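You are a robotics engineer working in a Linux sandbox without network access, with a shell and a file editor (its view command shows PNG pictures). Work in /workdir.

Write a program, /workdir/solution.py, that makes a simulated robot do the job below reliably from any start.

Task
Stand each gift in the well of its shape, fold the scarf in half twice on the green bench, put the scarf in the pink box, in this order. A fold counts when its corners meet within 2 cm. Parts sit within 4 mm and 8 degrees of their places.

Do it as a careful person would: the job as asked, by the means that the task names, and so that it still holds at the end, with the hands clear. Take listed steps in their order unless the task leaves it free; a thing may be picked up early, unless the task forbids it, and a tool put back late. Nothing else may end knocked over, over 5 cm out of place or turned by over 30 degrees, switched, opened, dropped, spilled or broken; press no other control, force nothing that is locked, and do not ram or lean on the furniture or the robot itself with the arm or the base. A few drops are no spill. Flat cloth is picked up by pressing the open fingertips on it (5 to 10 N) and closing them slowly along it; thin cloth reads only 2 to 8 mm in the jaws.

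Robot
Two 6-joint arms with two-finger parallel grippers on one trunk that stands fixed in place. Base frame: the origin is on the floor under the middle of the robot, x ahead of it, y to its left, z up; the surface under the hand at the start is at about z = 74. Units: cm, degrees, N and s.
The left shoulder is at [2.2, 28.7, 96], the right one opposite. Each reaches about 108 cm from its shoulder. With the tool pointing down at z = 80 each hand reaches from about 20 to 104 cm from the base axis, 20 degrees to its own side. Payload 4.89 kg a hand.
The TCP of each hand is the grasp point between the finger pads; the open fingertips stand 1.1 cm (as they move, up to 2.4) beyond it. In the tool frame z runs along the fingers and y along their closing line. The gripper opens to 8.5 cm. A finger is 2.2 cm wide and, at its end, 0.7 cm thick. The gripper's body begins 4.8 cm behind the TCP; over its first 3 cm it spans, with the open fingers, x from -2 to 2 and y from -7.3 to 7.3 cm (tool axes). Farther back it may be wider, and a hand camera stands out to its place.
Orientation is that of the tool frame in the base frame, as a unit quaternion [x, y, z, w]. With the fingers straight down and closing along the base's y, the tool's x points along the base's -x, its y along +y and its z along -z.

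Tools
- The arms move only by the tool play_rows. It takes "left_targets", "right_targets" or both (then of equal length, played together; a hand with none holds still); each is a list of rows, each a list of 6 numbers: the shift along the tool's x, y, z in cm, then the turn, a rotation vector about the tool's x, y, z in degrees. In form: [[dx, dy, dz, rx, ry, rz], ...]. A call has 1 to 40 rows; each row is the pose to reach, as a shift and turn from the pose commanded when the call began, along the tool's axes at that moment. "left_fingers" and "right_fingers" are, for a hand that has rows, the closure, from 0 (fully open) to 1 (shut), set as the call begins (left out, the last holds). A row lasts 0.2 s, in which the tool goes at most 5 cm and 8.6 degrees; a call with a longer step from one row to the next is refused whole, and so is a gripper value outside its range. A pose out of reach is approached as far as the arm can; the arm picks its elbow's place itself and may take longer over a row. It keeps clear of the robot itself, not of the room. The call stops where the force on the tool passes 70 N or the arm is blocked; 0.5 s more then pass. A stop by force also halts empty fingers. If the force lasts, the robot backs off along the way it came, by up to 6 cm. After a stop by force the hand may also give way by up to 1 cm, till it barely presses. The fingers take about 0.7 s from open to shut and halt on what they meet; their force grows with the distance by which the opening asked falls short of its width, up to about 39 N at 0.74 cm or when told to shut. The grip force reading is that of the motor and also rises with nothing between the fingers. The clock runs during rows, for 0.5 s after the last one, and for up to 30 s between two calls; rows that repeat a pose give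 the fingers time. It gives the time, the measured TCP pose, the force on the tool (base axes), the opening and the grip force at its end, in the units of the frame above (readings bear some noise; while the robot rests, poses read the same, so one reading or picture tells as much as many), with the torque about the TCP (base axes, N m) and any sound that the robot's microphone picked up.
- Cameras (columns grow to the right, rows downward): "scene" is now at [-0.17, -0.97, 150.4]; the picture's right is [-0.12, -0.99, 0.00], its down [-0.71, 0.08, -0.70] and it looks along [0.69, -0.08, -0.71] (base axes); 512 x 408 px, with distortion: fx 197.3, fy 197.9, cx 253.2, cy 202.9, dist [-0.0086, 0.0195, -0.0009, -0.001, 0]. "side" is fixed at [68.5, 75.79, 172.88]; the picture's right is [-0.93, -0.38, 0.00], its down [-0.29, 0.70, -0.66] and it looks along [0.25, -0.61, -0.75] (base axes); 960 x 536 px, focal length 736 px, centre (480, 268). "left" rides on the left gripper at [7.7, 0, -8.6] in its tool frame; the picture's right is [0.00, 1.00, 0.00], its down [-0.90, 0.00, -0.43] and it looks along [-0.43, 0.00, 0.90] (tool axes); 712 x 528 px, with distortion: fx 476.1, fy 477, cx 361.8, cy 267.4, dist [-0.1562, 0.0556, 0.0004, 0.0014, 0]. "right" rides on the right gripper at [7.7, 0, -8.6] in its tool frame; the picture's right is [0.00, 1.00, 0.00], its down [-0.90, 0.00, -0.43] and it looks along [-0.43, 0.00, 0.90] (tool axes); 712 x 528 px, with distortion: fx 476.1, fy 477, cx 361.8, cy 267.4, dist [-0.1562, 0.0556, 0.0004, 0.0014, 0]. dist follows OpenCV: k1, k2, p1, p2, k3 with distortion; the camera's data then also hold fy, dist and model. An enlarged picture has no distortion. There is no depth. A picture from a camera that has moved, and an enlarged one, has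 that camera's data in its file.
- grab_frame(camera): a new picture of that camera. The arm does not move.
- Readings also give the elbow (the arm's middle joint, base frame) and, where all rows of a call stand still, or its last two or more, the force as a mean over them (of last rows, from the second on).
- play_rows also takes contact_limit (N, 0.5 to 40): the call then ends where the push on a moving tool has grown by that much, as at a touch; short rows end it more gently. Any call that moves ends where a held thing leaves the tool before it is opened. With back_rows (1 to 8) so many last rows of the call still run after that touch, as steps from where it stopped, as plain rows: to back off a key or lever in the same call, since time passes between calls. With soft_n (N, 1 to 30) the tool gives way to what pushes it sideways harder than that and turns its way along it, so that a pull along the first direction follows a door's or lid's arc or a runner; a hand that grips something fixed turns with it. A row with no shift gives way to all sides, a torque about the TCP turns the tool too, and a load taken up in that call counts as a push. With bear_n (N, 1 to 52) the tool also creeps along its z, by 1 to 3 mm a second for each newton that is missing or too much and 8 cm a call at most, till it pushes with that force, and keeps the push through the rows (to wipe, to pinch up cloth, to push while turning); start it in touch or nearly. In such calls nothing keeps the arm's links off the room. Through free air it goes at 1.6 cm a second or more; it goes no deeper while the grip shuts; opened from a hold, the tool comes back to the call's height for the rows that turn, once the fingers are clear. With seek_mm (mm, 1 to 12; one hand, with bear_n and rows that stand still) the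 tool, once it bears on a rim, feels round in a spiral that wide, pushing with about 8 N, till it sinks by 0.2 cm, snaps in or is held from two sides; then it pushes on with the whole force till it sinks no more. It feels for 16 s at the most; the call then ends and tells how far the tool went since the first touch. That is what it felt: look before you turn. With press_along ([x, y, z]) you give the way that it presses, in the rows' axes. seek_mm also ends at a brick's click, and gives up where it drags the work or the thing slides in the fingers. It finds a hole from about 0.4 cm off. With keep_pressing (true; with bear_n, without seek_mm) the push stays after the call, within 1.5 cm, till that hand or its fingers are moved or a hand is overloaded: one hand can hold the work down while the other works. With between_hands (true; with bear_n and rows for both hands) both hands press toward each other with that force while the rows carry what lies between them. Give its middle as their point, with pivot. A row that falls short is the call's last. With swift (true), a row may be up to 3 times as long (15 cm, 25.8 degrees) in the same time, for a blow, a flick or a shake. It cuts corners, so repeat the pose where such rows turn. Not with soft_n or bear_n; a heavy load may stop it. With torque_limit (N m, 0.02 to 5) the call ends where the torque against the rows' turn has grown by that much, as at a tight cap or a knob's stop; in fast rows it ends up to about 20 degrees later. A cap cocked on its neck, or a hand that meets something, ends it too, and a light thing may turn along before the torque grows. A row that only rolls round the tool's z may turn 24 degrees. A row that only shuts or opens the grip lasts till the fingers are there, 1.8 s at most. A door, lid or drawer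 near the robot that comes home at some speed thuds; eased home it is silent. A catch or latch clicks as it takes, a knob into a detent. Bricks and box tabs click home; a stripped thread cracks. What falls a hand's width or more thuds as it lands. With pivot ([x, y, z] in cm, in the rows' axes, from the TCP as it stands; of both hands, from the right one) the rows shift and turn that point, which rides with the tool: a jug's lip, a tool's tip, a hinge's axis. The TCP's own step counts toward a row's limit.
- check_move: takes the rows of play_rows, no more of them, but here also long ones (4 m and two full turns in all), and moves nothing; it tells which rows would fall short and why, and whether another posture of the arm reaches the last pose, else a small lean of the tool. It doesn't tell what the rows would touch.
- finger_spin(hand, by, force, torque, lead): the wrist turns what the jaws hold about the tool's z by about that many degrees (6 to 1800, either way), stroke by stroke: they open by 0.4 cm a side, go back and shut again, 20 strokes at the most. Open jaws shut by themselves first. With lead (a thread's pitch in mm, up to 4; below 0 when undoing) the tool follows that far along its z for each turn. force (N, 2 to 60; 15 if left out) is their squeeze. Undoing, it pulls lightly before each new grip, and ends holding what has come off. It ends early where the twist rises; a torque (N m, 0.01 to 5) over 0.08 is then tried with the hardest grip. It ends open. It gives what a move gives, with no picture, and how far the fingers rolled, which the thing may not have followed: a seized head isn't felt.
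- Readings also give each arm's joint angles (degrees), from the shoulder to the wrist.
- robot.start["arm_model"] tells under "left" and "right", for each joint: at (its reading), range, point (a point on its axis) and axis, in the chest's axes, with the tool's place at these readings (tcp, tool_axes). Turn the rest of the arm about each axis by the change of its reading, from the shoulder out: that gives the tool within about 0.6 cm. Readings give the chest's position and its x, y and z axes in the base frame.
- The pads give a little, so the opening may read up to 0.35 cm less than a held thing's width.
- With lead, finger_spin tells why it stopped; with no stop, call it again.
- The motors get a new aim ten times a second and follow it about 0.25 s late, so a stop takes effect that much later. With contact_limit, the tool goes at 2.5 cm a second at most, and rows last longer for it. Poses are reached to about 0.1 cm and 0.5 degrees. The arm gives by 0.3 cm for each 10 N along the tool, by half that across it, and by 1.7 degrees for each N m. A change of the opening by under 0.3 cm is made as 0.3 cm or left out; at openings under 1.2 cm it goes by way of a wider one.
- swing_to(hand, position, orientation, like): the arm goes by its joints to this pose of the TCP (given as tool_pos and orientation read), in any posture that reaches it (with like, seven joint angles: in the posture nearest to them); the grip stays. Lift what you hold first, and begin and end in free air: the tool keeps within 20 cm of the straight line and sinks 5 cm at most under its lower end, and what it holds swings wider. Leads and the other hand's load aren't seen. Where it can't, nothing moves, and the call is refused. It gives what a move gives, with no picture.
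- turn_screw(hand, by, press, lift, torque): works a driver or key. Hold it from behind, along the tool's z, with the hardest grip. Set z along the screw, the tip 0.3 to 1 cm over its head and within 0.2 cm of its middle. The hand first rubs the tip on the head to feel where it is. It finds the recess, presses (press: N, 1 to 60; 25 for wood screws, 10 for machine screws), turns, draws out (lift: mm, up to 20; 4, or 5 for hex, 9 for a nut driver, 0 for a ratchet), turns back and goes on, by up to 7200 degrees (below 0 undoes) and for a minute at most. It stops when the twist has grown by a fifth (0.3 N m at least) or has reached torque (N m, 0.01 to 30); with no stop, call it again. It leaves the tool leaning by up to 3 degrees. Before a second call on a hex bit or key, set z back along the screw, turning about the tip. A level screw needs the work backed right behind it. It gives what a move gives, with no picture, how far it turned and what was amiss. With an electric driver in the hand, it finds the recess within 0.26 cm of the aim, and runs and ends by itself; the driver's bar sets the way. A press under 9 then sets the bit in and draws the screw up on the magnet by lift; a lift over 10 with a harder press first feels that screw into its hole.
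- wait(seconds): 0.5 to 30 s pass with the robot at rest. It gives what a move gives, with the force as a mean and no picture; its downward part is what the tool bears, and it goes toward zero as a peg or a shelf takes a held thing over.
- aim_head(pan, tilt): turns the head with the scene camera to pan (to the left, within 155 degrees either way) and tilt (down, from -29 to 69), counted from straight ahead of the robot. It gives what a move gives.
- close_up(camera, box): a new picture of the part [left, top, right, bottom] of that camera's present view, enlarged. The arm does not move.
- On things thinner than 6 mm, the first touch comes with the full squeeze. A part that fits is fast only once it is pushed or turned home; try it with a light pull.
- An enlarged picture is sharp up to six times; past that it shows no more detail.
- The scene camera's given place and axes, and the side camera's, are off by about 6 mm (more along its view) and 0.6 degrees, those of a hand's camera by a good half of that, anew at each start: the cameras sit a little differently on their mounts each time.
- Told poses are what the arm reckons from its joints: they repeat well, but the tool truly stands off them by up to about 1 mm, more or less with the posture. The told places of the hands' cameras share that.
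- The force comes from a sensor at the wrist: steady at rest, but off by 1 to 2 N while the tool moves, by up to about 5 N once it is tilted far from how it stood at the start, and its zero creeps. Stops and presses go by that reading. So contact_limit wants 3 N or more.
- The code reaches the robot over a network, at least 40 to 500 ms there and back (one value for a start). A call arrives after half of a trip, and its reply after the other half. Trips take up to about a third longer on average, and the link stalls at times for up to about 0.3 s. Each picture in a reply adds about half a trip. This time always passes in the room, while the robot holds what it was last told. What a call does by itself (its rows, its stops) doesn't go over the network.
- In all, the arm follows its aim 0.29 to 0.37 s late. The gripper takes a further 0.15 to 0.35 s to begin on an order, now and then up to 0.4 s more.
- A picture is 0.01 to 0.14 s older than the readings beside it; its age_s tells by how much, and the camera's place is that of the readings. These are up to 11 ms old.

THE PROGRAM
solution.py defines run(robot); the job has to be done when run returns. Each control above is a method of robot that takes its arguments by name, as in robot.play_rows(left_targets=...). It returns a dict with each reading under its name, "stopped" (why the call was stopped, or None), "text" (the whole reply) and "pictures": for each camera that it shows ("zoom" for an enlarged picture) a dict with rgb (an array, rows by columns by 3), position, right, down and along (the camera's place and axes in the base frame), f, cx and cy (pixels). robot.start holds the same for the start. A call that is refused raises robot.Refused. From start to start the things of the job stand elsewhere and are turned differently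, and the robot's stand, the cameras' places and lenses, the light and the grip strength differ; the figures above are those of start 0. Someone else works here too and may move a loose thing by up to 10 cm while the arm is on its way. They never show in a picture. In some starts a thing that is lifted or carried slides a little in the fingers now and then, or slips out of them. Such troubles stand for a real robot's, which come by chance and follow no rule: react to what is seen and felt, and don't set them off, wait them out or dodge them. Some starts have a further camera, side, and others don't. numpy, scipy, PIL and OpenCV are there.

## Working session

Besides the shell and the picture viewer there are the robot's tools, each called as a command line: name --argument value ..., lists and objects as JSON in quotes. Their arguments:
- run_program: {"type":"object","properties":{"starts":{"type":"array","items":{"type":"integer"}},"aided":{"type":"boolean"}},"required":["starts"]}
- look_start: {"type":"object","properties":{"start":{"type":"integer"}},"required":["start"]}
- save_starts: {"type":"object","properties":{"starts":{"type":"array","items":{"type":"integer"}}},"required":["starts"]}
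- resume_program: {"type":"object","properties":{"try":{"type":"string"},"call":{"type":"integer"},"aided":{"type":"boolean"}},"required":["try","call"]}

Start 0 reads:
clock: 0.0
left_tool_pos: [54.24, 14.02, 103.44]
left_orientation: [0.0, 1.0, 0.0, 0.0]
left_wrist_force: [0.0, 0.0, 0.0]
left_ft_torque: [0.0, 0.0, 0.0]
left_grip_width: 8.5
left_grasp_force: 0.2
left_joint angles: [16.2, 8.5, 0.0, 96.8, 105.3, 90.0, 16.2]
left_elbow: [11.9, 39.58, 138.0]
right_tool_pos: [59.6, -22.04, 102.01]
right_orientation: [0.003, 1.0, 0.001, 0.0]
right_wrist_force: [0.0, 0.0, 0.0]
right_ft_torque: [0.0, 0.0, 0.0]
right_grip_width: 8.5
right_grasp_force: 0.0
right_joint angles: [6.9, 11.0, 0.0, 96.0, 107.1, 89.9, 7.1]
right_elbow: [14.0, -40.31, 137.7]
chest position: [0.01, 0.01, 96.01]
chest axes: [[1.0, -0.0004, 0.0], [0.0004, 1.0, 0.0], [0.0, 0.0, 1.0]]
head pan, tilt: [-6.6, 45.6]
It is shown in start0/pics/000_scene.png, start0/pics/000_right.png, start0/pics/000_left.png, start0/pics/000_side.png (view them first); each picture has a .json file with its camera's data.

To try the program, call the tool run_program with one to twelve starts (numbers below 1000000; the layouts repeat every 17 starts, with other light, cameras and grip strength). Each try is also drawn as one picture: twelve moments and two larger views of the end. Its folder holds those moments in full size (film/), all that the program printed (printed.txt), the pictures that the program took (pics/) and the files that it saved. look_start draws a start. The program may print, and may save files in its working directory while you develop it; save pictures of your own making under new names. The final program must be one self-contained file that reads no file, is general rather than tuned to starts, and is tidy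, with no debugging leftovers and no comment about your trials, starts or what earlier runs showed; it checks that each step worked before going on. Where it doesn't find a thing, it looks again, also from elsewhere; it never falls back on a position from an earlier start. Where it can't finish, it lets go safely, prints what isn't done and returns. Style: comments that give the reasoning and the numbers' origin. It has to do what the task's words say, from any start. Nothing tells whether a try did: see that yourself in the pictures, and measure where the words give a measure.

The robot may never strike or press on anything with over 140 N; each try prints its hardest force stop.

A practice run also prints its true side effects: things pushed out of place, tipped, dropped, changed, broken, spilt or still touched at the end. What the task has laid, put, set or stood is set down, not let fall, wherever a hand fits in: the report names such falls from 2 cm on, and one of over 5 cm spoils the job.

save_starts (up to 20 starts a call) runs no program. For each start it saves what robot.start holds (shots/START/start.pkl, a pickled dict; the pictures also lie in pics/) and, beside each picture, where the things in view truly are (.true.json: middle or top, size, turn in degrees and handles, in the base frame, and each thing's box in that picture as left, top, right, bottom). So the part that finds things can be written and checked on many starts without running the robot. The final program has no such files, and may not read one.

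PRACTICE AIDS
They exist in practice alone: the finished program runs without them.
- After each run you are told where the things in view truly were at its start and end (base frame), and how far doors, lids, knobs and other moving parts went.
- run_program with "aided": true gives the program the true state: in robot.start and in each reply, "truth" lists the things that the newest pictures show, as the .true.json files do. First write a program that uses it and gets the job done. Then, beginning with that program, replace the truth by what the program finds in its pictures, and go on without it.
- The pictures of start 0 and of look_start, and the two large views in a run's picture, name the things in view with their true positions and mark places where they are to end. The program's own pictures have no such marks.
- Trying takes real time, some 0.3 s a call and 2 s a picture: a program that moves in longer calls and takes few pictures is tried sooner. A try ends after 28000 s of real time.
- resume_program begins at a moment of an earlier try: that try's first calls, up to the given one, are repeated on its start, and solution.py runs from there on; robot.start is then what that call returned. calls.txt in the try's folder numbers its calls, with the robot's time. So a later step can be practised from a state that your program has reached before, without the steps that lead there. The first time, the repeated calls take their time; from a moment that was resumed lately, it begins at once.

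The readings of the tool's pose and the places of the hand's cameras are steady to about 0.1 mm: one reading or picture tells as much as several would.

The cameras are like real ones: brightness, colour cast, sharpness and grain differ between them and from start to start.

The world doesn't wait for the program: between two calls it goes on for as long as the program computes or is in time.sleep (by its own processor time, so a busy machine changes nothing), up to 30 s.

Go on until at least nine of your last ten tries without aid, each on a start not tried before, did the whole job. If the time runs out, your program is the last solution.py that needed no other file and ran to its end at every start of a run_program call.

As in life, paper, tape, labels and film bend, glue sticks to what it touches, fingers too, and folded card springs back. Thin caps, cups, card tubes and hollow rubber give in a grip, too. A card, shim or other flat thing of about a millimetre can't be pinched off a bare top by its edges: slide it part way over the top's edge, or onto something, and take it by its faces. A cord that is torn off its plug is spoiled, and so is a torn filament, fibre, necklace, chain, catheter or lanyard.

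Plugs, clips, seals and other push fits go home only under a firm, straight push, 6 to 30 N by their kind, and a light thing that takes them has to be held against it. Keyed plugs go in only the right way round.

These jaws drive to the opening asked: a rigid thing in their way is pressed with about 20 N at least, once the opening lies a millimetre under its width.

```bash
cd /workdir; ls -laR . | head -60; for f in start0/pics/*.json; do echo $f; cat $f; echo; done; nproc; free -g; python3 -V; pip list 2>/dev/null
```

```text
.:
total 16
drwxr-xr-x  4 agent agent 4096 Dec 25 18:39 .
drwxr-xr-x 22 root  root  4096 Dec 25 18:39 ..
drwxr-xr-x  2 agent agent 4096 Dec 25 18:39 pics
drwxr-xr-x  3 agent agent 4096 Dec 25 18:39 start0

./pics:
total 8
drwxr-xr-x 2 agent agent 4096 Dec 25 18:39 .
drwxr-xr-x 4 agent agent 4096 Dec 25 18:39 ..

./start0:
total 12
drwxr-xr-x 3 agent agent 4096 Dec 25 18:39 .
drwxr-xr-x 4 agent agent 4096 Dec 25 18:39 ..
drwxr-xr-x 2 agent agent 4096 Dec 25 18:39 pics

./start0/pics:
total 1884
drwxr-xr-x 2 agent agent   4096 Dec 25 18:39 .
drwxr-xr-x 3 agent agent   4096 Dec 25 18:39 ..
-rw-r--r-- 1 agent agent    268 Jan  1  1970 000_left.json
-rw-r--r-- 1 agent agent 409222 Jan  1  1970 000_left.png
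-rw-r--r-- 1 agent agent    272 Jan  1  1970 000_right.json
-rw-r--r-- 1 agent agent 375113 Jan  1  1970 000_right.png
-rw-r--r-- 1 agent agent    275 Jan  1  1970 000_scene.json
-rw-r--r-- 1 agent agent 334386 Jan  1  1970 000_scene.png
-rw-r--r-- 1 agent agent    194 Jan  1  1970 000_side.json
-rw-r--r-- 1 agent agent 778877 Jan  1  1970 000_side.png
start0/pics/000_left.json
{"position": [46.64, 14.01, 112.09], "right": [-0.0003, 1.0, 0.0005], "down": [0.9027, 0.0, 0.4302], "along": [0.4302, 0.0006, -0.9027], "f": 476.1, "cx": 361.8, "cy": 267.4, "fy": 477.0, "dist": [-0.1562, 0.0556, 0.0004, 0.0014, 0], "model": "radial", "age_s": 0.115}
start0/pics/000_right.json
{"position": [51.87, -22.02, 110.63], "right": [0.0038, 1.0, 0.0019], "down": [0.9025, -0.0042, 0.4306], "along": [0.4307, 0.0002, -0.9025], "f": 476.1, "cx": 361.8, "cy": 267.4, "fy": 477.0, "dist": [-0.1562, 0.0556, 0.0004, 0.0014, 0], "model": "radial", "age_s": 0.122}
start0/pics/000_scene.json
{"position": [-0.17, -0.97, 150.4], "right": [-0.1152, -0.9933, 0.0], "down": [-0.7101, 0.0824, -0.6992], "along": [0.6946, -0.0806, -0.7149], "f": 197.3, "cx": 253.2, "cy": 202.9, "fy": 197.9, "dist": [-0.0086, 0.0195, -0.0009, -0.001, 0], "model": "radial", "age_s": 0.097}
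start0/pics/000_side.json
{"position": [68.5, 75.79, 172.88], "right": [-0.925, -0.3799, 0.0], "down": [-0.2857, 0.6956, -0.6592], "along": [0.2504, -0.6097, -0.752], "f": 736.3, "cx": 480.0, "cy": 268.0, "age_s": 0.104}
2
               total        used        free      shared  buff/cache   available
Mem:               3           0           3           0           0           3
Swap:              0           0           0
Python 3.13.15
```

View /workdir/start0/pics/000_scene.png

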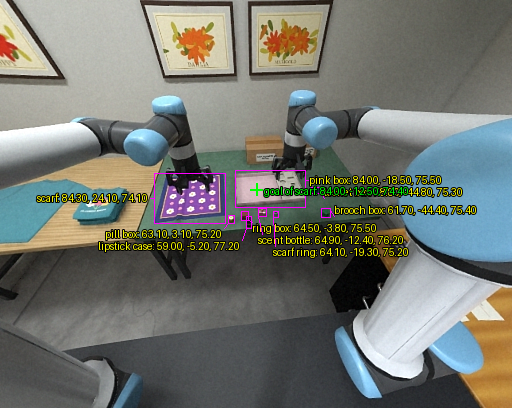

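View /workdir/start0/pics/000_side.png

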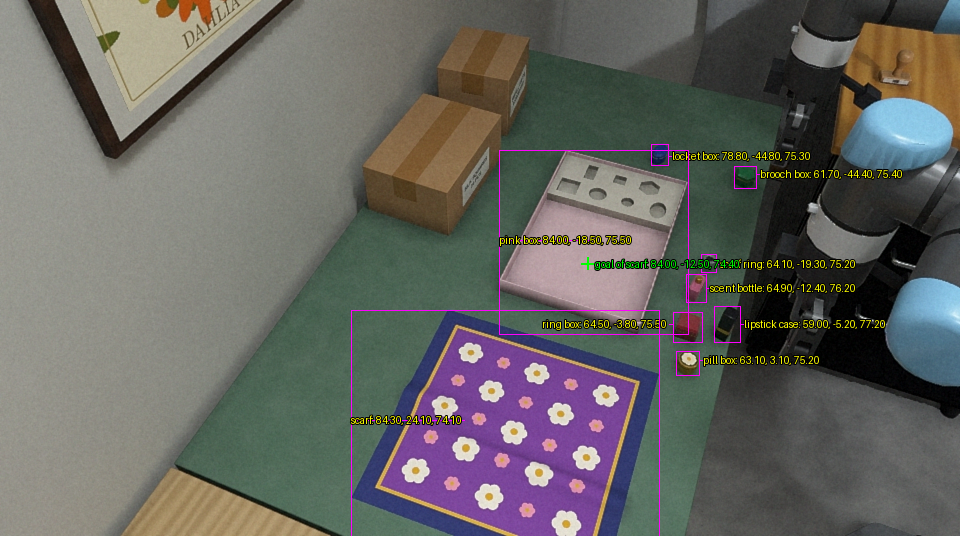

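View /workdir/start0/pics/000_left.png

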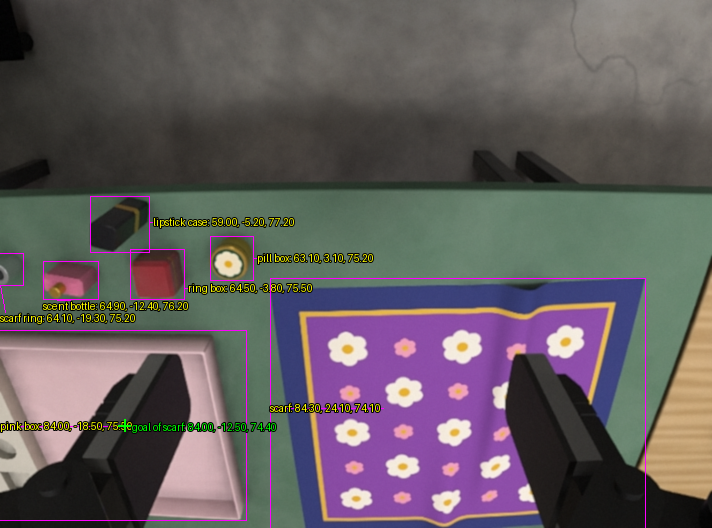

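View /workdir/start0/pics/000_right.png

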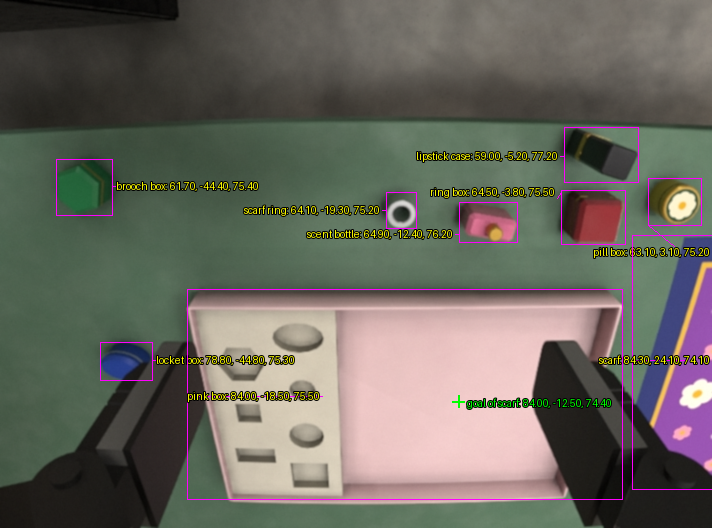

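save_starts --starts '[0,1,2,3,4,5,6,7,8,9,10,11,12,13,14,15,16]'

```text
shots/0: start.pkl, pics/000_scene.true.json, pics/000_right.true.json, pics/000_left.true.json, pics/000_side.true.json
shots/1: start.pkl, pics/000_scene.true.json, pics/000_right.true.json, pics/000_left.true.json, pics/000_side.true.json
shots/2: start.pkl, pics/000_scene.true.json, pics/000_right.true.json, pics/000_left.true.json, pics/000_side.true.json
shots/3: start.pkl, pics/000_scene.true.json, pics/000_right.true.json, pics/000_left.true.json, pics/000_side.true.json
shots/4: start.pkl, pics/000_scene.true.json, pics/000_right.true.json, pics/000_left.true.json, pics/000_side.true.json
shots/5: start.pkl, pics/000_scene.true.json, pics/000_right.true.json, pics/000_left.true.json, pics/000_side.true.json
shots/6: start.pkl, pics/000_scene.true.json, pics/000_right.true.json, pics/000_left.true.json, pics/000_side.true.json
shots/7: start.pkl, pics/000_scene.true.json, pics/000_right.true.json, pics/000_left.true.json, pics/000_side.true.json
shots/8: start.pkl, pics/000_scene.true.json, pics/000_right.true.json, pics/000_left.true.json, pics/000_side.true.json
shots/9: start.pkl, pics/000_scene.true.json, pics/000_right.true.json, pics/000_left.true.json, pics/000_side.true.json
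shots/10: start.pkl, pics/000_scene.true.json, pics/000_right.true.json, pics/000_left.true.json, pics/000_side.true.json
shots/11: start.pkl, pics/000_scene.true.json, pics/000_right.true.json, pics/000_left.true.json, pics/000_side.true.json
shots/12: start.pkl, pics/000_scene.true.json, pics/000_right.true.json, pics/000_left.true.json, pics/000_side.true.json
shots/13: start.pkl, pics/000_scene.true.json, pics/000_right.true.json, pics/000_left.true.json, pics/000_side.true.json
shots/14: start.pkl, pics/000_scene.true.json, pics/000_right.true.json, pics/000_left.true.json, pics/000_side.true.json
shots/15: start.pkl, pics/000_scene.true.json, pics/000_right.true.json, pics/000_left.true.json, pics/000_side.true.json
shots/16: start.pkl, pics/000_scene.true.json, pics/000_right.true.json, pics/000_left.true.json, pics/000_side.true.json
```

```bash
cd /workdir; python3 -c "
import numpy, scipy, cv2, PIL
print(numpy.__version__, scipy.__version__, cv2.__version__, PIL.__version__)
import importlib
for m in ['matplotlib','skimage','sklearn','torch','numba','mujoco']:
    try:
        importlib.import_module(m); print(m,'ok')
    except Exception as e: print(m,'no')
"; ls -R shots | head -40
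```

```text
2.3.5 1.16.1 4.12.0 12.3.0
matplotlib no
skimage no
sklearn no
torch no
numba no
mujoco ok
shots:
0
1
10
11
12
13
14
15
16
2
3
4
5
6
7
8
9

shots/0:
pics
start.pkl

shots/0/pics:
000_left.json
000_left.png
000_left.true.json
000_right.json
000_right.png
000_right.true.json
000_scene.json
000_scene.png
000_scene.true.json
000_side.json
000_side.png
000_side.true.json

shots/1:
pics
start.pkl
```

```bash
cd /workdir; cat shots/0/pics/000_scene.true.json; echo; python3 -c "
import pickle
d=pickle.load(open('shots/0/start.pkl','rb'))
for k,v in d.items():
    if k=='pictures':
        for c,p in v.items(): print(c,{a:(b.shape if a=='rgb' else b) for a,b in p.items()})
    else: print(k,repr(v))
"
```

```text
{"time_s": 0.0, "things": [{"name": "ring box", "centre": [64.5, -3.8, 75.5], "size": [3.6, 3.6, 3.0], "yaw": -91.0, "tilt": 0, "foot_top_z": [74.0, 77.0], "box": [241, 211, 248, 220]}, {"name": "scent bottle", "centre": [64.9, -12.4, 76.2], "size": [3.8, 1.8, 4.3], "yaw": -100.0, "tilt": 0, "foot_top_z": [74.0, 78.3], "box": [258, 208, 266, 216]}, {"name": "pill box", "centre": [63.1, 3.1, 75.2], "size": [3.2, 3.2, 2.4], "yaw": -67.0, "tilt": 0, "foot_top_z": [74.0, 76.4], "box": [228, 215, 234, 223]}, {"name": "lipstick case", "centre": [59.0, -5.2, 77.2], "size": [2.1, 2.1, 6.4], "yaw": -105.0, "tilt": 0, "foot_top_z": [74.0, 80.4], "box": [246, 216, 251, 228]}, {"name": "scarf ring", "centre": [64.1, -19.3, 75.2], "size": [2.2, 2.2, 2.4], "yaw": -83.0, "tilt": 0, "foot_top_z": [74.0, 76.4], "box": [273, 211, 278, 217]}, {"name": "brooch box", "centre": [61.7, -44.4, 75.4], "size": [4.0, 3.5, 2.7], "yaw": 164.0, "tilt": 0, "foot_top_z": [74.0, 76.7], "box": [321, 208, 330, 217]}, {"name": "locket box", "centre": [78.8, -44.8, 75.3], "size": [4.2, 2.8, 2.6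], "yaw": -104.0, "tilt": 0, "foot_top_z": [74.0, 76.6], "box": [311, 187, 320, 193]}, {"name": "scarf", "centre": [84.3, 24.1, 74.1], "corners": [[66.8, 5.9, 74.0], [102.8, 6.8, 74.0], [101.8, 42.3, 74.0], [65.8, 41.1, 74.0]], "top_z": 75.5, "own_corners": [[65.8, 41.1, 74.0], [66.8, 5.9, 74.0], [102.8, 6.8, 74.0], [101.8, 42.3, 74.0]], "lies_open": 1.0, "box": [154, 173, 225, 223]}, {"name": "green bench", "top": [92.7, -12.5, 74.0], "size": [118.0, 68.5], "yaw": -90.0}, {"name": "pink box", "top": [84.0, -12.5, 74.4], "size": [24.0, 23.8], "yaw": -90.0}, {"name": "pink box", "centre": [84.0, -18.5, 75.5], "size": [36.7, 24.5, 3.0], "yaw": -90.0, "tilt": 0, "foot_top_z": [74.0, 77.0], "box": [235, 170, 305, 207]}]}
stopped None
text 'clock: 0.0\nleft_tool_pos: [54.24, 14.02, 103.44]\nleft_orientation: [0.0, 1.0, 0.0, 0.0]\nleft_wrist_force: [0.0, 0.0, 0.0]\nleft_ft_torque: [0.0, 0.0, 0.0]\nleft_grip_width: 8.5\nleft_grasp_force: 0.2\nleft_joint angles: [16.2, 8.5, 0.0, 96.8, 105.3, 90.0, 16.2]\nleft_elbow: [11.9, 39.58, 138.0]\nright_tool_pos: [59.6, -22.04, 102.01]\nright_orientation: [0.003, 1.0, 0.001, 0.0]\nright_wrist_force: [0.0, 0.0, 0.0]\nright_ft_torque: [0.0, 0.0, 0.0]\nright_grip_width: 8.5\nright_grasp_force: 0.0\nright_joint angles: [6.9, 11.0, 0.0, 96.0, 107.1, 89.9, 7.1]\nright_elbow: [14.0, -40.31, 137.7]\nchest position: [0.01, 0.01, 96.01]\nchest axes: [[1.0, -0.0004, 0.0], [0.0004, 1.0, 0.0], [0.0, 0.0, 1.0]]\nhead pan, tilt: [-6.6, 45.6]'
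clock 0.0
left_tool_pos [54.24, 14.02, 103.44]
left_orientation [0.0, 1.0, 0.0, 0.0]
left_wrist_force [0.0, 0.0, 0.0]
left_ft_torque [0.0, 0.0, 0.0]
left_grip_width 8.5
left_grasp_force 0.2
left_joint angles [16.2, 8.5, 0.0, 96.8, 105.3, 90.0, 16.2]
left_elbow [11.9, 39.58, 138.0]
right_tool_pos [59.6, -22.04, 102.01]
right_orientation [0.003, 1.0, 0.001, 0.0]
right_wrist_force [0.0, 0.0, 0.0]
right_ft_torque [0.0, 0.0, 0.0]
right_grip_width 8.5
right_grasp_force 0.0
right_joint angles [6.9, 11.0, 0.0, 96.0, 107.1, 89.9, 7.1]
right_elbow [14.0, -40.31, 137.7]
chest position [0.01, 0.01, 96.01]
chest axes [[1.0, -0.0004, 0.0], [0.0004, 1.0, 0.0], [0.0, 0.0, 1.0]]
head pan, tilt [-6.6, 45.6]
scene {'position': array([ -0.17,  -0.97, 150.4 ]), 'right': array([-0.1152, -0.9933,  0.    ]), 'down': array([-0.7101,  0.0824, -0.6992]), 'along': array([ 0.6946, -0.0806, -0.7149]), 'f': 197.3, 'cx': 253.2, 'cy': 202.9, 'fy': 197.9, 'dist': array([-0.0086,  0.0195, -0.0009, -0.001 ,  0.    ]), 'model': 'radial', 'age_s': 0.097, 'rgb': (408, 512, 3)}
right {'position': array([ 51.87, -22.02, 110.63]), 'right': array([0.0038, 1.    , 0.0019]), 'down': array([ 0.9025, -0.0042,  0.4306]), 'along': array([ 4.307e-01,  2.000e-04, -9.025e-01]), 'f': 476.1, 'cx': 361.8, 'cy': 267.4, 'fy': 477.0, 'dist': array([-0.1562,  0.0556,  0.0004,  0.0014,  0.    ]), 'model': 'radial', 'age_s': 0.122, 'rgb': (528, 712, 3)}
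left {'position': array([ 46.64,  14.01, 112.09]), 'right': array([-3.e-04,  1.e+00,  5.e-04]), 'down': array([0.9027, 0.    , 0.4302]), 'along': array([ 4.302e-01,  6.000e-04, -9.027e-01]), 'f': 476.1, 'cx': 361.8, 'cy': 267.4, 'fy': 477.0, 'dist': array([-0.1562,  0.0556,  0.0004,  0.0014,  0.    ]), 'model': 'radial', 'age_s': 0.115, 'rgb': (528, 712, 3)}
side {'position': array([ 68.5 ,  75.79, 172.88]), 'right': array([-0.925 , -0.3799,  0.    ]), 'down': array([-0.2857,  0.6956, -0.6592]), 'along': array([ 0.2504, -0.6097, -0.752 ]), 'f': 736.3, 'cx': 480.0, 'cy': 268.0, 'age_s': 0.104, 'rgb': (536, 960, 3)}
arm_model {'left': {'at': [16.16, 8.54, 0.0, 96.78, 105.3, 89.98, 16.16], 'range': [[-170.0, 170.0], [-95.0, 112.0], [0.0, 0.0], [2.0, 164.0], [-66.0, 273.0], [-170.0, 170.0], [-175.0, 175.0]], 'point': [[6.0, 42.0, 0.0], [2.16, 28.75, 0.0], [2.16, 28.75, 0.0], [11.87, 39.57, 42.03], [48.18, 29.05, 31.67], [44.65, 16.85, 31.67], [54.25, 14.06, 21.67]], 'axis': [[0.0, 0.0, -1.0], [0.2783, 0.9605, 0.0], [0.0, 0.0, 0.0], [0.2783, 0.9605, 0.0], [-0.2783, -0.9605, 0.0], [0.9605, -0.2783, -0.0003], [0.0004, 0.0003, 1.0]], 'slides': [False, False, False, False, False, False, False], 'tcp': [54.24, 14.06, 7.47], 'tool_axes': [[-1.0, 0.0, 0.0004], [0.0, 1.0, -0.0003], [-0.0004, -0.0003, -1.0]]}, 'right': {'at': [6.87, 11.04, 0.0, 96.05, 107.11, 89.94, 7.11], 'range': [[-170.0, 170.0], [-95.0, 112.0], [0.0, 0.0], [2.0, 164.0], [-66.0, 273.0], [-170.0, 170.0], [-175.0, 175.0]], 'point': [[6.0, -42.0, 0.0], [4.35, -28.3, 0.0], [4.35, -28.3, 0.0], [14.0, -40.33, 41.71], [51.2, -35.85, 30.2], [49.68, -23.24, 30.2], [59.61, -22.03, 20.2]], 'axis': [[0.0, 0.0, 1.0], [-0.1197, 0.9928, 0.0], [0.0, 0.0, 0.0], [-0.1197, 0.9928, 0.0], [0.1197, -0.9928, 0.0], [-0.9928, -0.1197, -0.0004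], [0.0002, 0.0011, -1.0]], 'slides': [False, False, False, False, False, False, False], 'tcp': [59.61, -22.01, 5.99], 'tool_axes': [[-1.0, 0.0041, -0.0002], [0.0041, 1.0, 0.0011], [0.0002, 0.0011, -1.0]]}}
```

```bash
cd /workdir; mkdir -p dev; cat > dev/summ.py <<'E'
import json,pickle,glob,sys
for s in map(int,sys.argv[1:]):
    d=pickle.load(open(f'shots/{s}/start.pkl','rb'))
    seen={}
    for f in glob.glob(f'shots/{s}/pics/*.true.json'):
        for t in json.load(open(f))['things']:
            seen[(t['name'],'top' in t)]=t
    print('==',s,list(d['pictures']),'L',d['left_tool_pos'],d['left_orientation'],'R',d['right_tool_pos'],d['right_orientation'],'chest',d['chest position'],d['head pan, tilt'])
    for k,t in sorted(seen.items()):
        t=dict(t); t.pop('box',None); t.pop('own_corners',None); t.pop('foot_top_z',None); t.pop('tilt',None)
        print('   ',*[v for v in t.values()])
E
python3 dev/summ.py $(seq 0 16)
```

```text
== 0 ['scene', 'right', 'left', 'side'] L [54.24, 14.02, 103.44] [0.0, 1.0, 0.0, 0.0] R [59.6, -22.04, 102.01] [0.003, 1.0, 0.001, 0.0] chest [0.01, 0.01, 96.01] [-6.6, 45.6]
    brooch box [61.7, -44.4, 75.4] [4.0, 3.5, 2.7] 164.0
    green bench [92.7, -12.5, 74.0] [118.0, 68.5] -90.0
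    lipstick case [59.0, -5.2, 77.2] [2.1, 2.1, 6.4] -105.0
    locket box [78.8, -44.8, 75.3] [4.2, 2.8, 2.6] -104.0
    pill box [63.1, 3.1, 75.2] [3.2, 3.2, 2.4] -67.0
    pink box [84.0, -18.5, 75.5] [36.7, 24.5, 3.0] -90.0
    pink box [84.0, -12.5, 74.4] [24.0, 23.8] -90.0
    ring box [64.5, -3.8, 75.5] [3.6, 3.6, 3.0] -91.0
    scarf [84.3, 24.1, 74.1] [[66.8, 5.9, 74.0], [102.8, 6.8, 74.0], [101.8, 42.3, 74.0], [65.8, 41.1, 74.0]] 75.5 1.0
    scarf ring [64.1, -19.3, 75.2] [2.2, 2.2, 2.4] -83.0
    scent bottle [64.9, -12.4, 76.2] [3.8, 1.8, 4.3] -100.0
== 1 ['scene', 'right', 'left', 'side'] L [62.54, 27.51, 100.53] [-0.001, 1.0, 0.001, -0.001] R [62.71, -39.93, 106.57] [0.0, 1.0, 0.0, 0.001] chest [0.01, -0.01, 96.01] [-9.6, 48.1]
    brooch box [78.7, -48.3, 75.4] [4.0, 3.5, 2.7] -71.0
    green bench [92.7, -12.5, 74.0] [118.0, 68.5] -90.0
    lipstick case [64.2, -24.0, 77.2] [2.1, 2.1, 6.4] 21.0
    locket box [63.7, -32.2, 75.3] [4.2, 2.8, 2.6] -20.0
    pill box [65.7, -15.7, 75.2] [3.2, 3.2, 2.4] 114.0
    pink box [84.0, -18.5, 75.5] [36.7, 24.5, 3.0] -90.0
    pink box [84.0, -12.5, 74.4] [24.0, 23.8] -90.0
    ring box [62.0, -3.7, 75.5] [3.6, 3.6, 3.0] 144.0
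    scarf [78.0, 26.6, 74.1] [[62.6, 6.6, 74.0], [98.3, 11.5, 74.0], [93.3, 46.7, 74.0], [57.7, 41.4, 74.0]] 75.5 1.0
    scarf ring [66.7, -38.5, 75.2] [2.2, 2.2, 2.4] -24.0
    scent bottle [60.1, -14.9, 76.2] [3.8, 1.8, 4.3] -123.0
== 2 ['scene', 'right', 'left', 'side'] L [55.98, 3.04, 107.75] [0.0, 1.0, 0.0, 0.0] R [55.87, -44.62, 104.75] [0.0, 1.0, 0.0, 0.0] chest [-0.0, 0.01, 96.0] [-20.7, 41.3]
    brooch box [64.8, -70.1, 75.4] [4.0, 3.5, 2.7] -99.0
    green bench [92.7, -32.5, 74.0] [118.0, 68.5] -90.0
    lipstick case [61.2, -33.4, 77.2] [2.1, 2.1, 6.4] 146.0
    locket box [67.5, -59.5, 75.3] [4.2, 2.8, 2.6] 179.0
    pill box [66.0, -25.0, 75.2] [3.2, 3.2, 2.4] -168.0
    pink box [84.0, -38.5, 75.5] [36.7, 24.5, 3.0] -90.0
    pink box [84.0, -32.5, 74.4] [24.0, 23.8] -90.0
    ring box [65.0, -48.8, 75.5] [3.6, 3.6, 3.0] -170.0
    scarf [82.0, 6.3, 74.1] [[66.6, -13.7, 74.0], [102.3, -8.7, 74.0], [97.3, 26.4, 74.0], [61.7, 21.1, 74.0]] 75.5 1.0
    scarf ring [66.1, -18.8, 75.2] [2.2, 2.2, 2.4] -141.0
    scent bottle [80.0, -67.4, 76.2] [3.8, 1.8, 4.3] -59.0
== 3 ['scene', 'right', 'left', 'side'] L [55.85, 4.61, 106.55] [0.001, 1.0, 0.0, 0.0] R [60.67, -52.29, 108.26] [0.001, 1.0, 0.0, 0.0] chest [0.01, -0.0, 96.0] [-6.5, 43.9]
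    brooch box [76.6, -67.1, 75.4] [4.0, 3.5, 2.7] 72.0
    green bench [97.7, -27.5, 74.0] [118.0, 68.5] -90.0
    lipstick case [89.1, -63.3, 77.2] [2.1, 2.1, 6.4] -77.0
    locket box [67.1, -51.1, 75.3] [4.2, 2.8, 2.6] -157.0
    pill box [66.8, -12.3, 75.2] [3.2, 3.2, 2.4] 74.0
    pink box [89.0, -27.5, 74.4] [24.0, 23.8] -90.0
    ring box [68.6, -27.8, 75.5] [3.6, 3.6, 3.0] -161.0
    scarf [91.5, 10.9, 74.1] [[75.4, -8.6, 74.0], [111.3, -4.9, 74.0], [107.5, 30.4, 74.0], [71.7, 26.4, 74.0]] 75.5 1.0
    scarf ring [81.7, -55.9, 75.2] [2.2, 2.2, 2.4] 116.0
    scent bottle [68.8, -18.6, 76.2] [3.8, 1.8, 4.3] 99.0
== 4 ['scene', 'right', 'left', 'side'] L [65.63, 15.89, 98.74] [0.0, 1.0, 0.0, 0.0] R [58.89, -41.06, 102.53] [0.0, 1.0, 0.0, 0.0] chest [0.0, 0.01, 96.01] [-6.5, 44.8]
    brooch box [62.6, -47.4, 75.4] [4.0, 3.5, 2.7] 69.0
    green bench [92.8, -22.5, 74.0] [118.0, 68.5] -90.0
    lipstick case [60.9, -54.0, 77.2] [2.1, 2.1, 6.4] 68.0
    locket box [66.2, -30.0, 75.3] [4.2, 2.8, 2.6] -21.0
    pill box [64.3, -13.7, 75.2] [3.2, 3.2, 2.4] -26.0
    pink box [84.0, -28.5, 75.5] [36.7, 24.5, 3.0] -90.0
    pink box [84.0, -22.5, 74.4] [24.0, 23.8] -90.0
    ring box [65.6, -23.2, 75.5] [3.6, 3.6, 3.0] 67.0
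    scarf [84.4, 13.3, 74.1] [[67.8, -5.7, 74.0], [103.7, -3.0, 74.0], [101.0, 32.4, 74.0], [65.1, 29.4, 74.0]] 75.5 1.0
    scarf ring [67.7, -56.6, 75.2] [2.2, 2.2, 2.4] -68.0
    scent bottle [67.1, -36.7, 76.2] [3.8, 1.8, 4.3] 130.0
== 5 ['scene', 'right', 'left', 'side'] L [66.03, 33.26, 100.5] [0.001, 1.0, 0.0, -0.001] R [56.71, -27.2, 108.17] [0.0, 1.0, 0.0, 0.0] chest [-0.0, 0.01, 95.99] [-7.6, 46.6]
    brooch box [63.8, -32.4, 75.4] [4.0, 3.5, 2.7] 65.0
    folded teal t-shirt [79.2, 67.7, 75.0] [18.9, 22.9, 2.1] -89.0
    green bench [92.7, -12.5, 74.0] [118.0, 68.5] -90.0
    lipstick case [73.5, -41.6, 77.2] [2.1, 2.1, 6.4] -36.0
    locket box [66.8, -24.5, 75.3] [4.2, 2.8, 2.6] -112.0
    pill box [63.1, -13.2, 75.2] [3.2, 3.2, 2.4] -101.0
    pink box [84.0, -18.5, 75.5] [36.7, 24.5, 3.0] -90.0
    pink box [84.0, -12.5, 74.4] [24.0, 23.8] -90.0
    ring box [66.8, -6.8, 75.5] [3.6, 3.6, 3.0] -90.0
    scarf [77.8, 24.3, 74.1] [[62.1, 4.5, 74.0], [97.8, 8.9, 74.0], [93.5, 44.1, 74.0], [57.8, 39.4, 74.0]] 75.5 1.0
    scarf ring [59.8, -5.3, 75.2] [2.2, 2.2, 2.4] 21.0
    scent bottle [64.0, 1.1, 76.2] [3.8, 1.8, 4.3] 151.0
== 6 ['scene', 'right', 'left', 'side'] L [65.12, 17.38, 105.04] [0.001, 1.0, 0.0, 0.0] R [64.75, -23.97, 99.95] [0.001, 1.0, -0.001, 0.0] chest [0.0, 0.02, 96.0] [4.1, 41.5]
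    brooch box [69.2, -24.6, 75.4] [4.0, 3.5, 2.7] -159.0
    green bench [97.7, -17.5, 74.0] [118.0, 68.5] -90.0
    lipstick case [85.9, -52.0, 77.2] [2.1, 2.1, 6.4] -56.0
    locket box [71.6, -12.8, 75.3] [4.2, 2.8, 2.6] 158.0
    pill box [67.3, 0.8, 75.2] [3.2, 3.2, 2.4] -22.0
    pink box [89.0, -23.5, 75.5] [36.7, 24.5, 3.0] -90.0
    pink box [89.0, -17.5, 74.4] [24.0, 23.8] -90.0
    ring box [65.3, -10.7, 75.5] [3.6, 3.6, 3.0] 174.0
    scarf [90.9, 19.1, 74.1] [[73.5, 0.8, 74.0], [109.5, 2.0, 74.0], [108.3, 37.4, 74.0], [72.3, 35.9, 74.0]] 75.5 1.0
    scarf ring [71.1, -17.8, 75.2] [2.2, 2.2, 2.4] -174.0
    scent bottle [70.2, -31.9, 76.2] [3.8, 1.8, 4.3] -101.0
== 7 ['scene', 'right', 'left', 'side'] L [57.05, 19.95, 104.83] [0.0, 1.0, 0.0, 0.0] R [53.68, -29.16, 104.93] [0.0, 1.0, 0.0, 0.0] chest [-0.01, -0.0, 95.99] [-13.2, 47.0]
    brooch box [81.5, -49.6, 75.4] [4.0, 3.5, 2.7] -109.0
    green bench [92.8, -17.5, 74.0] [118.0, 68.5] -90.0
    lipstick case [75.7, -52.6, 77.2] [2.1, 2.1, 6.4] -64.0
    locket box [59.4, -30.5, 75.3] [4.2, 2.8, 2.6] 130.0
    pill box [64.0, -3.5, 75.2] [3.2, 3.2, 2.4] 1.0
    pink box [84.0, -23.5, 75.5] [36.7, 24.5, 3.0] -90.0
    pink box [84.0, -17.5, 74.4] [24.0, 23.8] -90.0
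    ring box [60.8, -14.6, 75.5] [3.6, 3.6, 3.0] -74.0
    scarf [85.1, 19.9, 74.1] [[67.7, 1.6, 74.0], [103.7, 2.8, 74.0], [102.4, 38.3, 74.0], [66.5, 36.8, 74.0]] 75.5 1.0
    scarf ring [66.5, -15.7, 75.2] [2.2, 2.2, 2.4] 20.0
    scent bottle [64.6, -46.4, 76.2] [3.8, 1.8, 4.3] 46.0
== 8 ['scene', 'right', 'left', 'side'] L [55.76, 5.52, 108.73] [0.0, 1.0, 0.0, 0.0] R [46.96, -42.94, 104.31] [0.0, 1.0, 0.0, 0.0] chest [0.01, 0.02, 96.0] [-11.7, 46.5]
    brooch box [61.6, -49.8, 75.4] [4.0, 3.5, 2.7] 92.0
    green bench [92.8, -32.5, 74.0] [118.0, 68.5] -90.0
    lipstick case [66.9, -61.2, 77.2] [2.1, 2.1, 6.4] 118.0
    locket box [63.2, -39.5, 75.3] [4.2, 2.8, 2.6] -157.0
    pill box [68.7, -19.9, 75.2] [3.2, 3.2, 2.4] -176.0
    pink box [84.0, -32.5, 74.4] [24.0, 23.8] -90.0
    ring box [60.8, -26.5, 75.5] [3.6, 3.6, 3.0] -117.0
    scarf [84.9, 6.7, 74.1] [[70.1, -13.7, 74.0], [105.6, -7.8, 74.0], [99.7, 27.2, 74.0], [64.2, 20.9, 74.0]] 75.5 1.0
    scarf ring [68.2, -46.7, 75.2] [2.2, 2.2, 2.4] -15.0
    scent bottle [66.5, -27.3, 76.2] [3.8, 1.8, 4.3] -60.0
== 9 ['scene', 'right', 'left', 'side'] L [64.13, 18.39, 108.23] [0.001, 1.0, 0.0, 0.0] R [56.15, -37.24, 106.49] [0.0, 1.0, -0.002, 0.001] chest [0.01, -0.0, 95.99] [-7.7, 45.4]
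    brooch box [74.0, -57.5, 75.4] [4.0, 3.5, 2.7] -96.0
    green bench [92.7, -22.5, 74.0] [118.0, 68.5] -90.0
    lipstick case [61.5, -26.1, 77.2] [2.1, 2.1, 6.4] 100.0
    locket box [67.9, -24.7, 75.3] [4.2, 2.8, 2.6] -169.0
    pill box [60.9, -6.5, 75.2] [3.2, 3.2, 2.4] 173.0
    pink box [84.0, -28.5, 75.5] [36.7, 24.5, 3.0] -90.0
    pink box [84.0, -22.5, 74.4] [24.0, 23.8] -90.0
    ring box [64.4, -18.1, 75.5] [3.6, 3.6, 3.0] 174.0
    scarf [85.7, 11.8, 74.1] [[70.2, -8.1, 74.0], [105.9, -3.4, 74.0], [101.2, 31.7, 74.0], [65.5, 26.7, 74.0]] 75.5 1.0
    scarf ring [65.7, -13.0, 75.2] [2.2, 2.2, 2.4] 19.0
    scent bottle [62.9, -38.3, 76.2] [3.8, 1.8, 4.3] -13.0
== 10 ['scene', 'right', 'left', 'side'] L [54.84, 11.69, 97.98] [0.0, 1.0, 0.0, 0.0] R [52.63, -28.61, 104.31] [0.0, 1.0, 0.0, 0.0] chest [0.0, 0.01, 96.01] [-8.6, 43.6]
    brooch box [73.0, -52.2, 75.4] [4.0, 3.5, 2.7] -157.0
    green bench [92.8, -17.5, 74.0] [118.0, 68.5] -90.0
    lipstick case [84.1, -49.3, 77.2] [2.1, 2.1, 6.4] -84.0
    locket box [67.2, -31.1, 75.3] [4.2, 2.8, 2.6] -58.0
    pill box [64.8, -16.1, 75.2] [3.2, 3.2, 2.4] -84.0
    pink box [84.0, -23.5, 75.5] [36.7, 24.5, 3.0] -90.0
    pink box [84.0, -17.5, 74.4] [24.0, 23.8] -90.0
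    ring box [61.2, -0.5, 75.5] [3.6, 3.6, 3.0] 143.0
    scarf [85.4, 20.4, 74.1] [[69.9, 0.5, 74.0], [105.6, 5.2, 74.0], [100.8, 40.4, 74.0], [65.2, 35.3, 74.0]] 75.5 1.0
    scarf ring [65.1, -22.4, 75.2] [2.2, 2.2, 2.4] -97.0
    scent bottle [61.1, -33.9, 76.2] [3.8, 1.8, 4.3] -116.0
== 11 ['scene', 'right', 'left', 'side'] L [52.98, 18.39, 105.6] [0.0, 1.0, 0.0, 0.0] R [62.34, -24.31, 103.82] [0.001, 1.0, 0.0, 0.0] chest [0.01, 0.01, 96.0] [-9.1, 41.5]
    brooch box [63.7, -26.6, 75.4] [4.0, 3.5, 2.7] 39.0
    green bench [92.7, -12.5, 74.0] [118.0, 68.5] -90.0
    lipstick case [65.5, -32.1, 77.2] [2.1, 2.1, 6.4] 15.0
    locket box [69.8, -51.5, 75.3] [4.2, 2.8, 2.6] -26.0
    pill box [61.9, 0.2, 75.2] [3.2, 3.2, 2.4] 5.0
    pink box [84.0, -18.5, 75.5] [36.7, 24.5, 3.0] -90.0
    pink box [84.0, -12.5, 74.4] [24.0, 23.8] -90.0
    ring box [68.0, -0.1, 75.5] [3.6, 3.6, 3.0] 142.0
    scarf [80.5, 26.1, 74.1] [[64.2, 6.8, 74.0], [100.0, 10.1, 74.0], [96.8, 45.4, 74.0], [61.0, 41.8, 74.0]] 75.5 1.0
    scarf ring [63.2, -12.4, 75.2] [2.2, 2.2, 2.4] 40.0
    scent bottle [61.1, -19.2, 76.2] [3.8, 1.8, 4.3] -167.0
== 12 ['scene', 'right', 'left', 'side'] L [57.66, 20.67, 102.28] [0.0, 1.0, 0.0, 0.0] R [56.44, -25.66, 104.73] [0.001, 1.0, 0.0, 0.0] chest [-0.0, -0.0, 95.99] [-7.1, 46.4]
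    brooch box [68.8, -41.2, 75.4] [4.0, 3.5, 2.7] -50.0
    green bench [92.7, -12.5, 74.0] [118.0, 68.5] -90.0
    lipstick case [63.9, -27.8, 77.2] [2.1, 2.1, 6.4] 112.0
    locket box [63.7, -20.9, 75.3] [4.2, 2.8, 2.6] 127.0
    pill box [65.2, -13.2, 75.2] [3.2, 3.2, 2.4] -168.0
    pink box [84.0, -18.5, 75.5] [36.7, 24.5, 3.0] -90.0
    pink box [84.0, -12.5, 74.4] [24.0, 23.8] -90.0
    ring box [63.5, -5.1, 75.5] [3.6, 3.6, 3.0] -117.0
    scarf [88.9, 22.8, 74.1] [[72.1, 3.9, 74.0], [108.1, 6.3, 74.0], [105.6, 41.7, 74.0], [69.7, 39.0, 74.0]] 75.5 1.0
    scarf ring [66.2, -34.1, 75.2] [2.2, 2.2, 2.4] -141.0
    scent bottle [68.3, -48.7, 76.2] [3.8, 1.8, 4.3] -6.0
== 13 ['scene', 'right', 'left', 'side'] L [55.84, 4.96, 107.5] [0.0, 1.0, 0.0, 0.0] R [55.73, -46.72, 104.67] [0.0, 1.0, 0.0, -0.001] chest [-0.01, -0.0, 96.01] [-11.9, 47.2]
    brooch box [62.3, -26.0, 75.4] [4.0, 3.5, 2.7] 172.0
    green bench [92.8, -27.5, 74.0] [118.0, 68.5] -90.0
    lipstick case [60.2, -32.7, 77.2] [2.1, 2.1, 6.4] -7.0
    locket box [63.4, -52.0, 75.3] [4.2, 2.8, 2.6] 47.0
    pill box [65.5, -15.7, 75.2] [3.2, 3.2, 2.4] 32.0
    pink box [84.0, -33.5, 75.5] [36.7, 24.5, 3.0] -90.0
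    pink box [84.0, -27.5, 74.4] [24.0, 23.8] -90.0
    ring box [67.2, -45.0, 75.5] [3.6, 3.6, 3.0] -27.0
    scarf [86.5, 9.7, 74.1] [[70.1, -9.5, 74.0], [106.0, -6.4, 74.0], [102.8, 29.0, 74.0], [67.0, 25.5, 74.0]] 75.5 1.0
    scarf ring [62.7, -39.3, 75.2] [2.2, 2.2, 2.4] -160.0
    scent bottle [73.4, -59.9, 76.2] [3.8, 1.8, 4.3] -32.0
== 14 ['scene', 'right', 'left', 'side'] L [55.1, 10.6, 105.75] [0.0, 1.0, -0.001, 0.001] R [51.1, -31.59, 108.0] [0.0, 1.0, 0.0, 0.0] chest [0.01, -0.02, 96.0] [-12.9, 48.4]
    brooch box [63.1, -54.7, 75.4] [4.0, 3.5, 2.7] 46.0
    green bench [92.8, -27.5, 74.0] [118.0, 68.5] -90.0
    lipstick case [75.0, -59.7, 77.2] [2.1, 2.1, 6.4] 165.0
    locket box [63.0, -40.5, 75.3] [4.2, 2.8, 2.6] 49.0
    pill box [66.6, -23.3, 75.2] [3.2, 3.2, 2.4] 75.0
    pink box [84.0, -27.5, 74.4] [24.0, 23.8] -90.0
    ring box [60.8, -12.2, 75.5] [3.6, 3.6, 3.0] 25.0
    scarf [87.9, 9.3, 74.1] [[105.0, -9.3, 74.0], [106.7, 26.2, 74.0], [70.7, 27.6, 74.0], [69.1, -7.5, 74.0]] 75.5 1.0
    scarf ring [59.7, -25.1, 75.2] [2.2, 2.2, 2.4] 175.0
    scent bottle [82.4, -55.9, 76.2] [3.8, 1.8, 4.3] 169.0
== 15 ['scene', 'right', 'left', 'side'] L [59.66, 4.8, 103.45] [-0.001, 1.0, -0.001, 0.0] R [43.9, -40.21, 106.97] [0.0, 1.0, 0.0, 0.0] chest [0.0, -0.0, 96.01] [-14.8, 46.1]
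    brooch box [71.2, -62.4, 75.4] [4.0, 3.5, 2.7] -141.0
    green bench [92.8, -32.5, 74.0] [118.0, 68.5] -90.0
    lipstick case [62.1, -62.8, 77.2] [2.1, 2.1, 6.4] -160.0
    locket box [65.0, -32.8, 75.3] [4.2, 2.8, 2.6] 157.0
    pill box [65.1, -19.4, 75.2] [3.2, 3.2, 2.4] 89.0
    pink box [84.0, -32.5, 74.4] [24.0, 23.8] -90.0
    ring box [65.9, -25.6, 75.5] [3.6, 3.6, 3.0] -100.0
    scarf [81.3, 4.7, 74.1] [[68.0, -16.8, 74.0], [103.0, -8.2, 74.0], [94.5, 26.2, 74.0], [59.6, 17.4, 74.0]] 75.5 1.0
    scarf ring [60.2, -24.2, 75.2] [2.2, 2.2, 2.4] -157.0
    scent bottle [67.2, -41.6, 76.2] [3.8, 1.8, 4.3] -25.0
== 16 ['scene', 'right', 'left', 'side'] L [55.67, 6.87, 102.3] [-0.001, 1.0, 0.0, 0.0] R [58.43, -41.11, 104.57] [0.0, 1.0, 0.0, -0.001] chest [-0.0, -0.01, 96.02] [-13.4, 47.0]
    brooch box [71.8, -70.5, 75.4] [4.0, 3.5, 2.7] 14.0
    green bench [92.7, -32.5, 74.0] [118.0, 68.5] -90.0
    lipstick case [64.1, -47.0, 77.2] [2.1, 2.1, 6.4] 109.0
    locket box [63.4, -40.3, 75.3] [4.2, 2.8, 2.6] 168.0
    pill box [66.6, -26.4, 75.2] [3.2, 3.2, 2.4] -30.0
    pink box [84.0, -38.5, 75.5] [36.7, 24.5, 3.0] -90.0
    pink box [84.0, -32.5, 74.4] [24.0, 23.8] -90.0
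    ring box [62.1, -14.5, 75.5] [3.6, 3.6, 3.0] -10.0
    scarf [81.2, 4.4, 74.1] [[62.8, -12.7, 74.2], [98.8, -13.7, 74.0], [99.4, 21.9, 74.0], [63.4, 22.1, 74.0]] 75.7 1.0
    scarf ring [68.2, -34.1, 75.2] [2.2, 2.2, 2.4] 100.0
    scent bottle [70.0, -62.7, 76.2] [3.8, 1.8, 4.3] 110.0
```

```bash
cd /workdir; cat > dev/mont.py <<'E'
import sys,cv2,numpy as np
def mont(files,out,cols,w=None):
    ims=[cv2.imread(f) if isinstance(f,str) else f for f in files]
    ims=[i for i in ims if i is not None]
    if w: ims=[cv2.resize(i,(w,int(i.shape[0]*w/i.shape[1])),interpolation=cv2.INTER_AREA if w<i.shape[1] else cv2.INTER_CUBIC) for i in ims]
    H=max(i.shape[0] for i in ims); W=max(i.shape[1] for i in ims)
    rows=(len(ims)+cols-1)//cols
    o=np.zeros((rows*H,cols*W,3),np.uint8)
    for k,i in enumerate(ims):
        o[k//cols*H:k//cols*H+i.shape[0],k%cols*W:k%cols*W+i.shape[1]]=i
    cv2.imwrite(out,o)
if __name__=='__main__':
    mont(sys.argv[4:],sys.argv[1],int(sys.argv[2]),int(sys.argv[3]))
E
mkdir -p v; python3 dev/mont.py v/a.png 3 640 shots/{1,2,3,4,5,6,7,8,9}/pics/000_side.png;  python3 dev/mont.py v/b.png 3 600 shots/{1,2,3,4,5,6,7,8,9}/pics/000_right.png
```

```text
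(no output)
```

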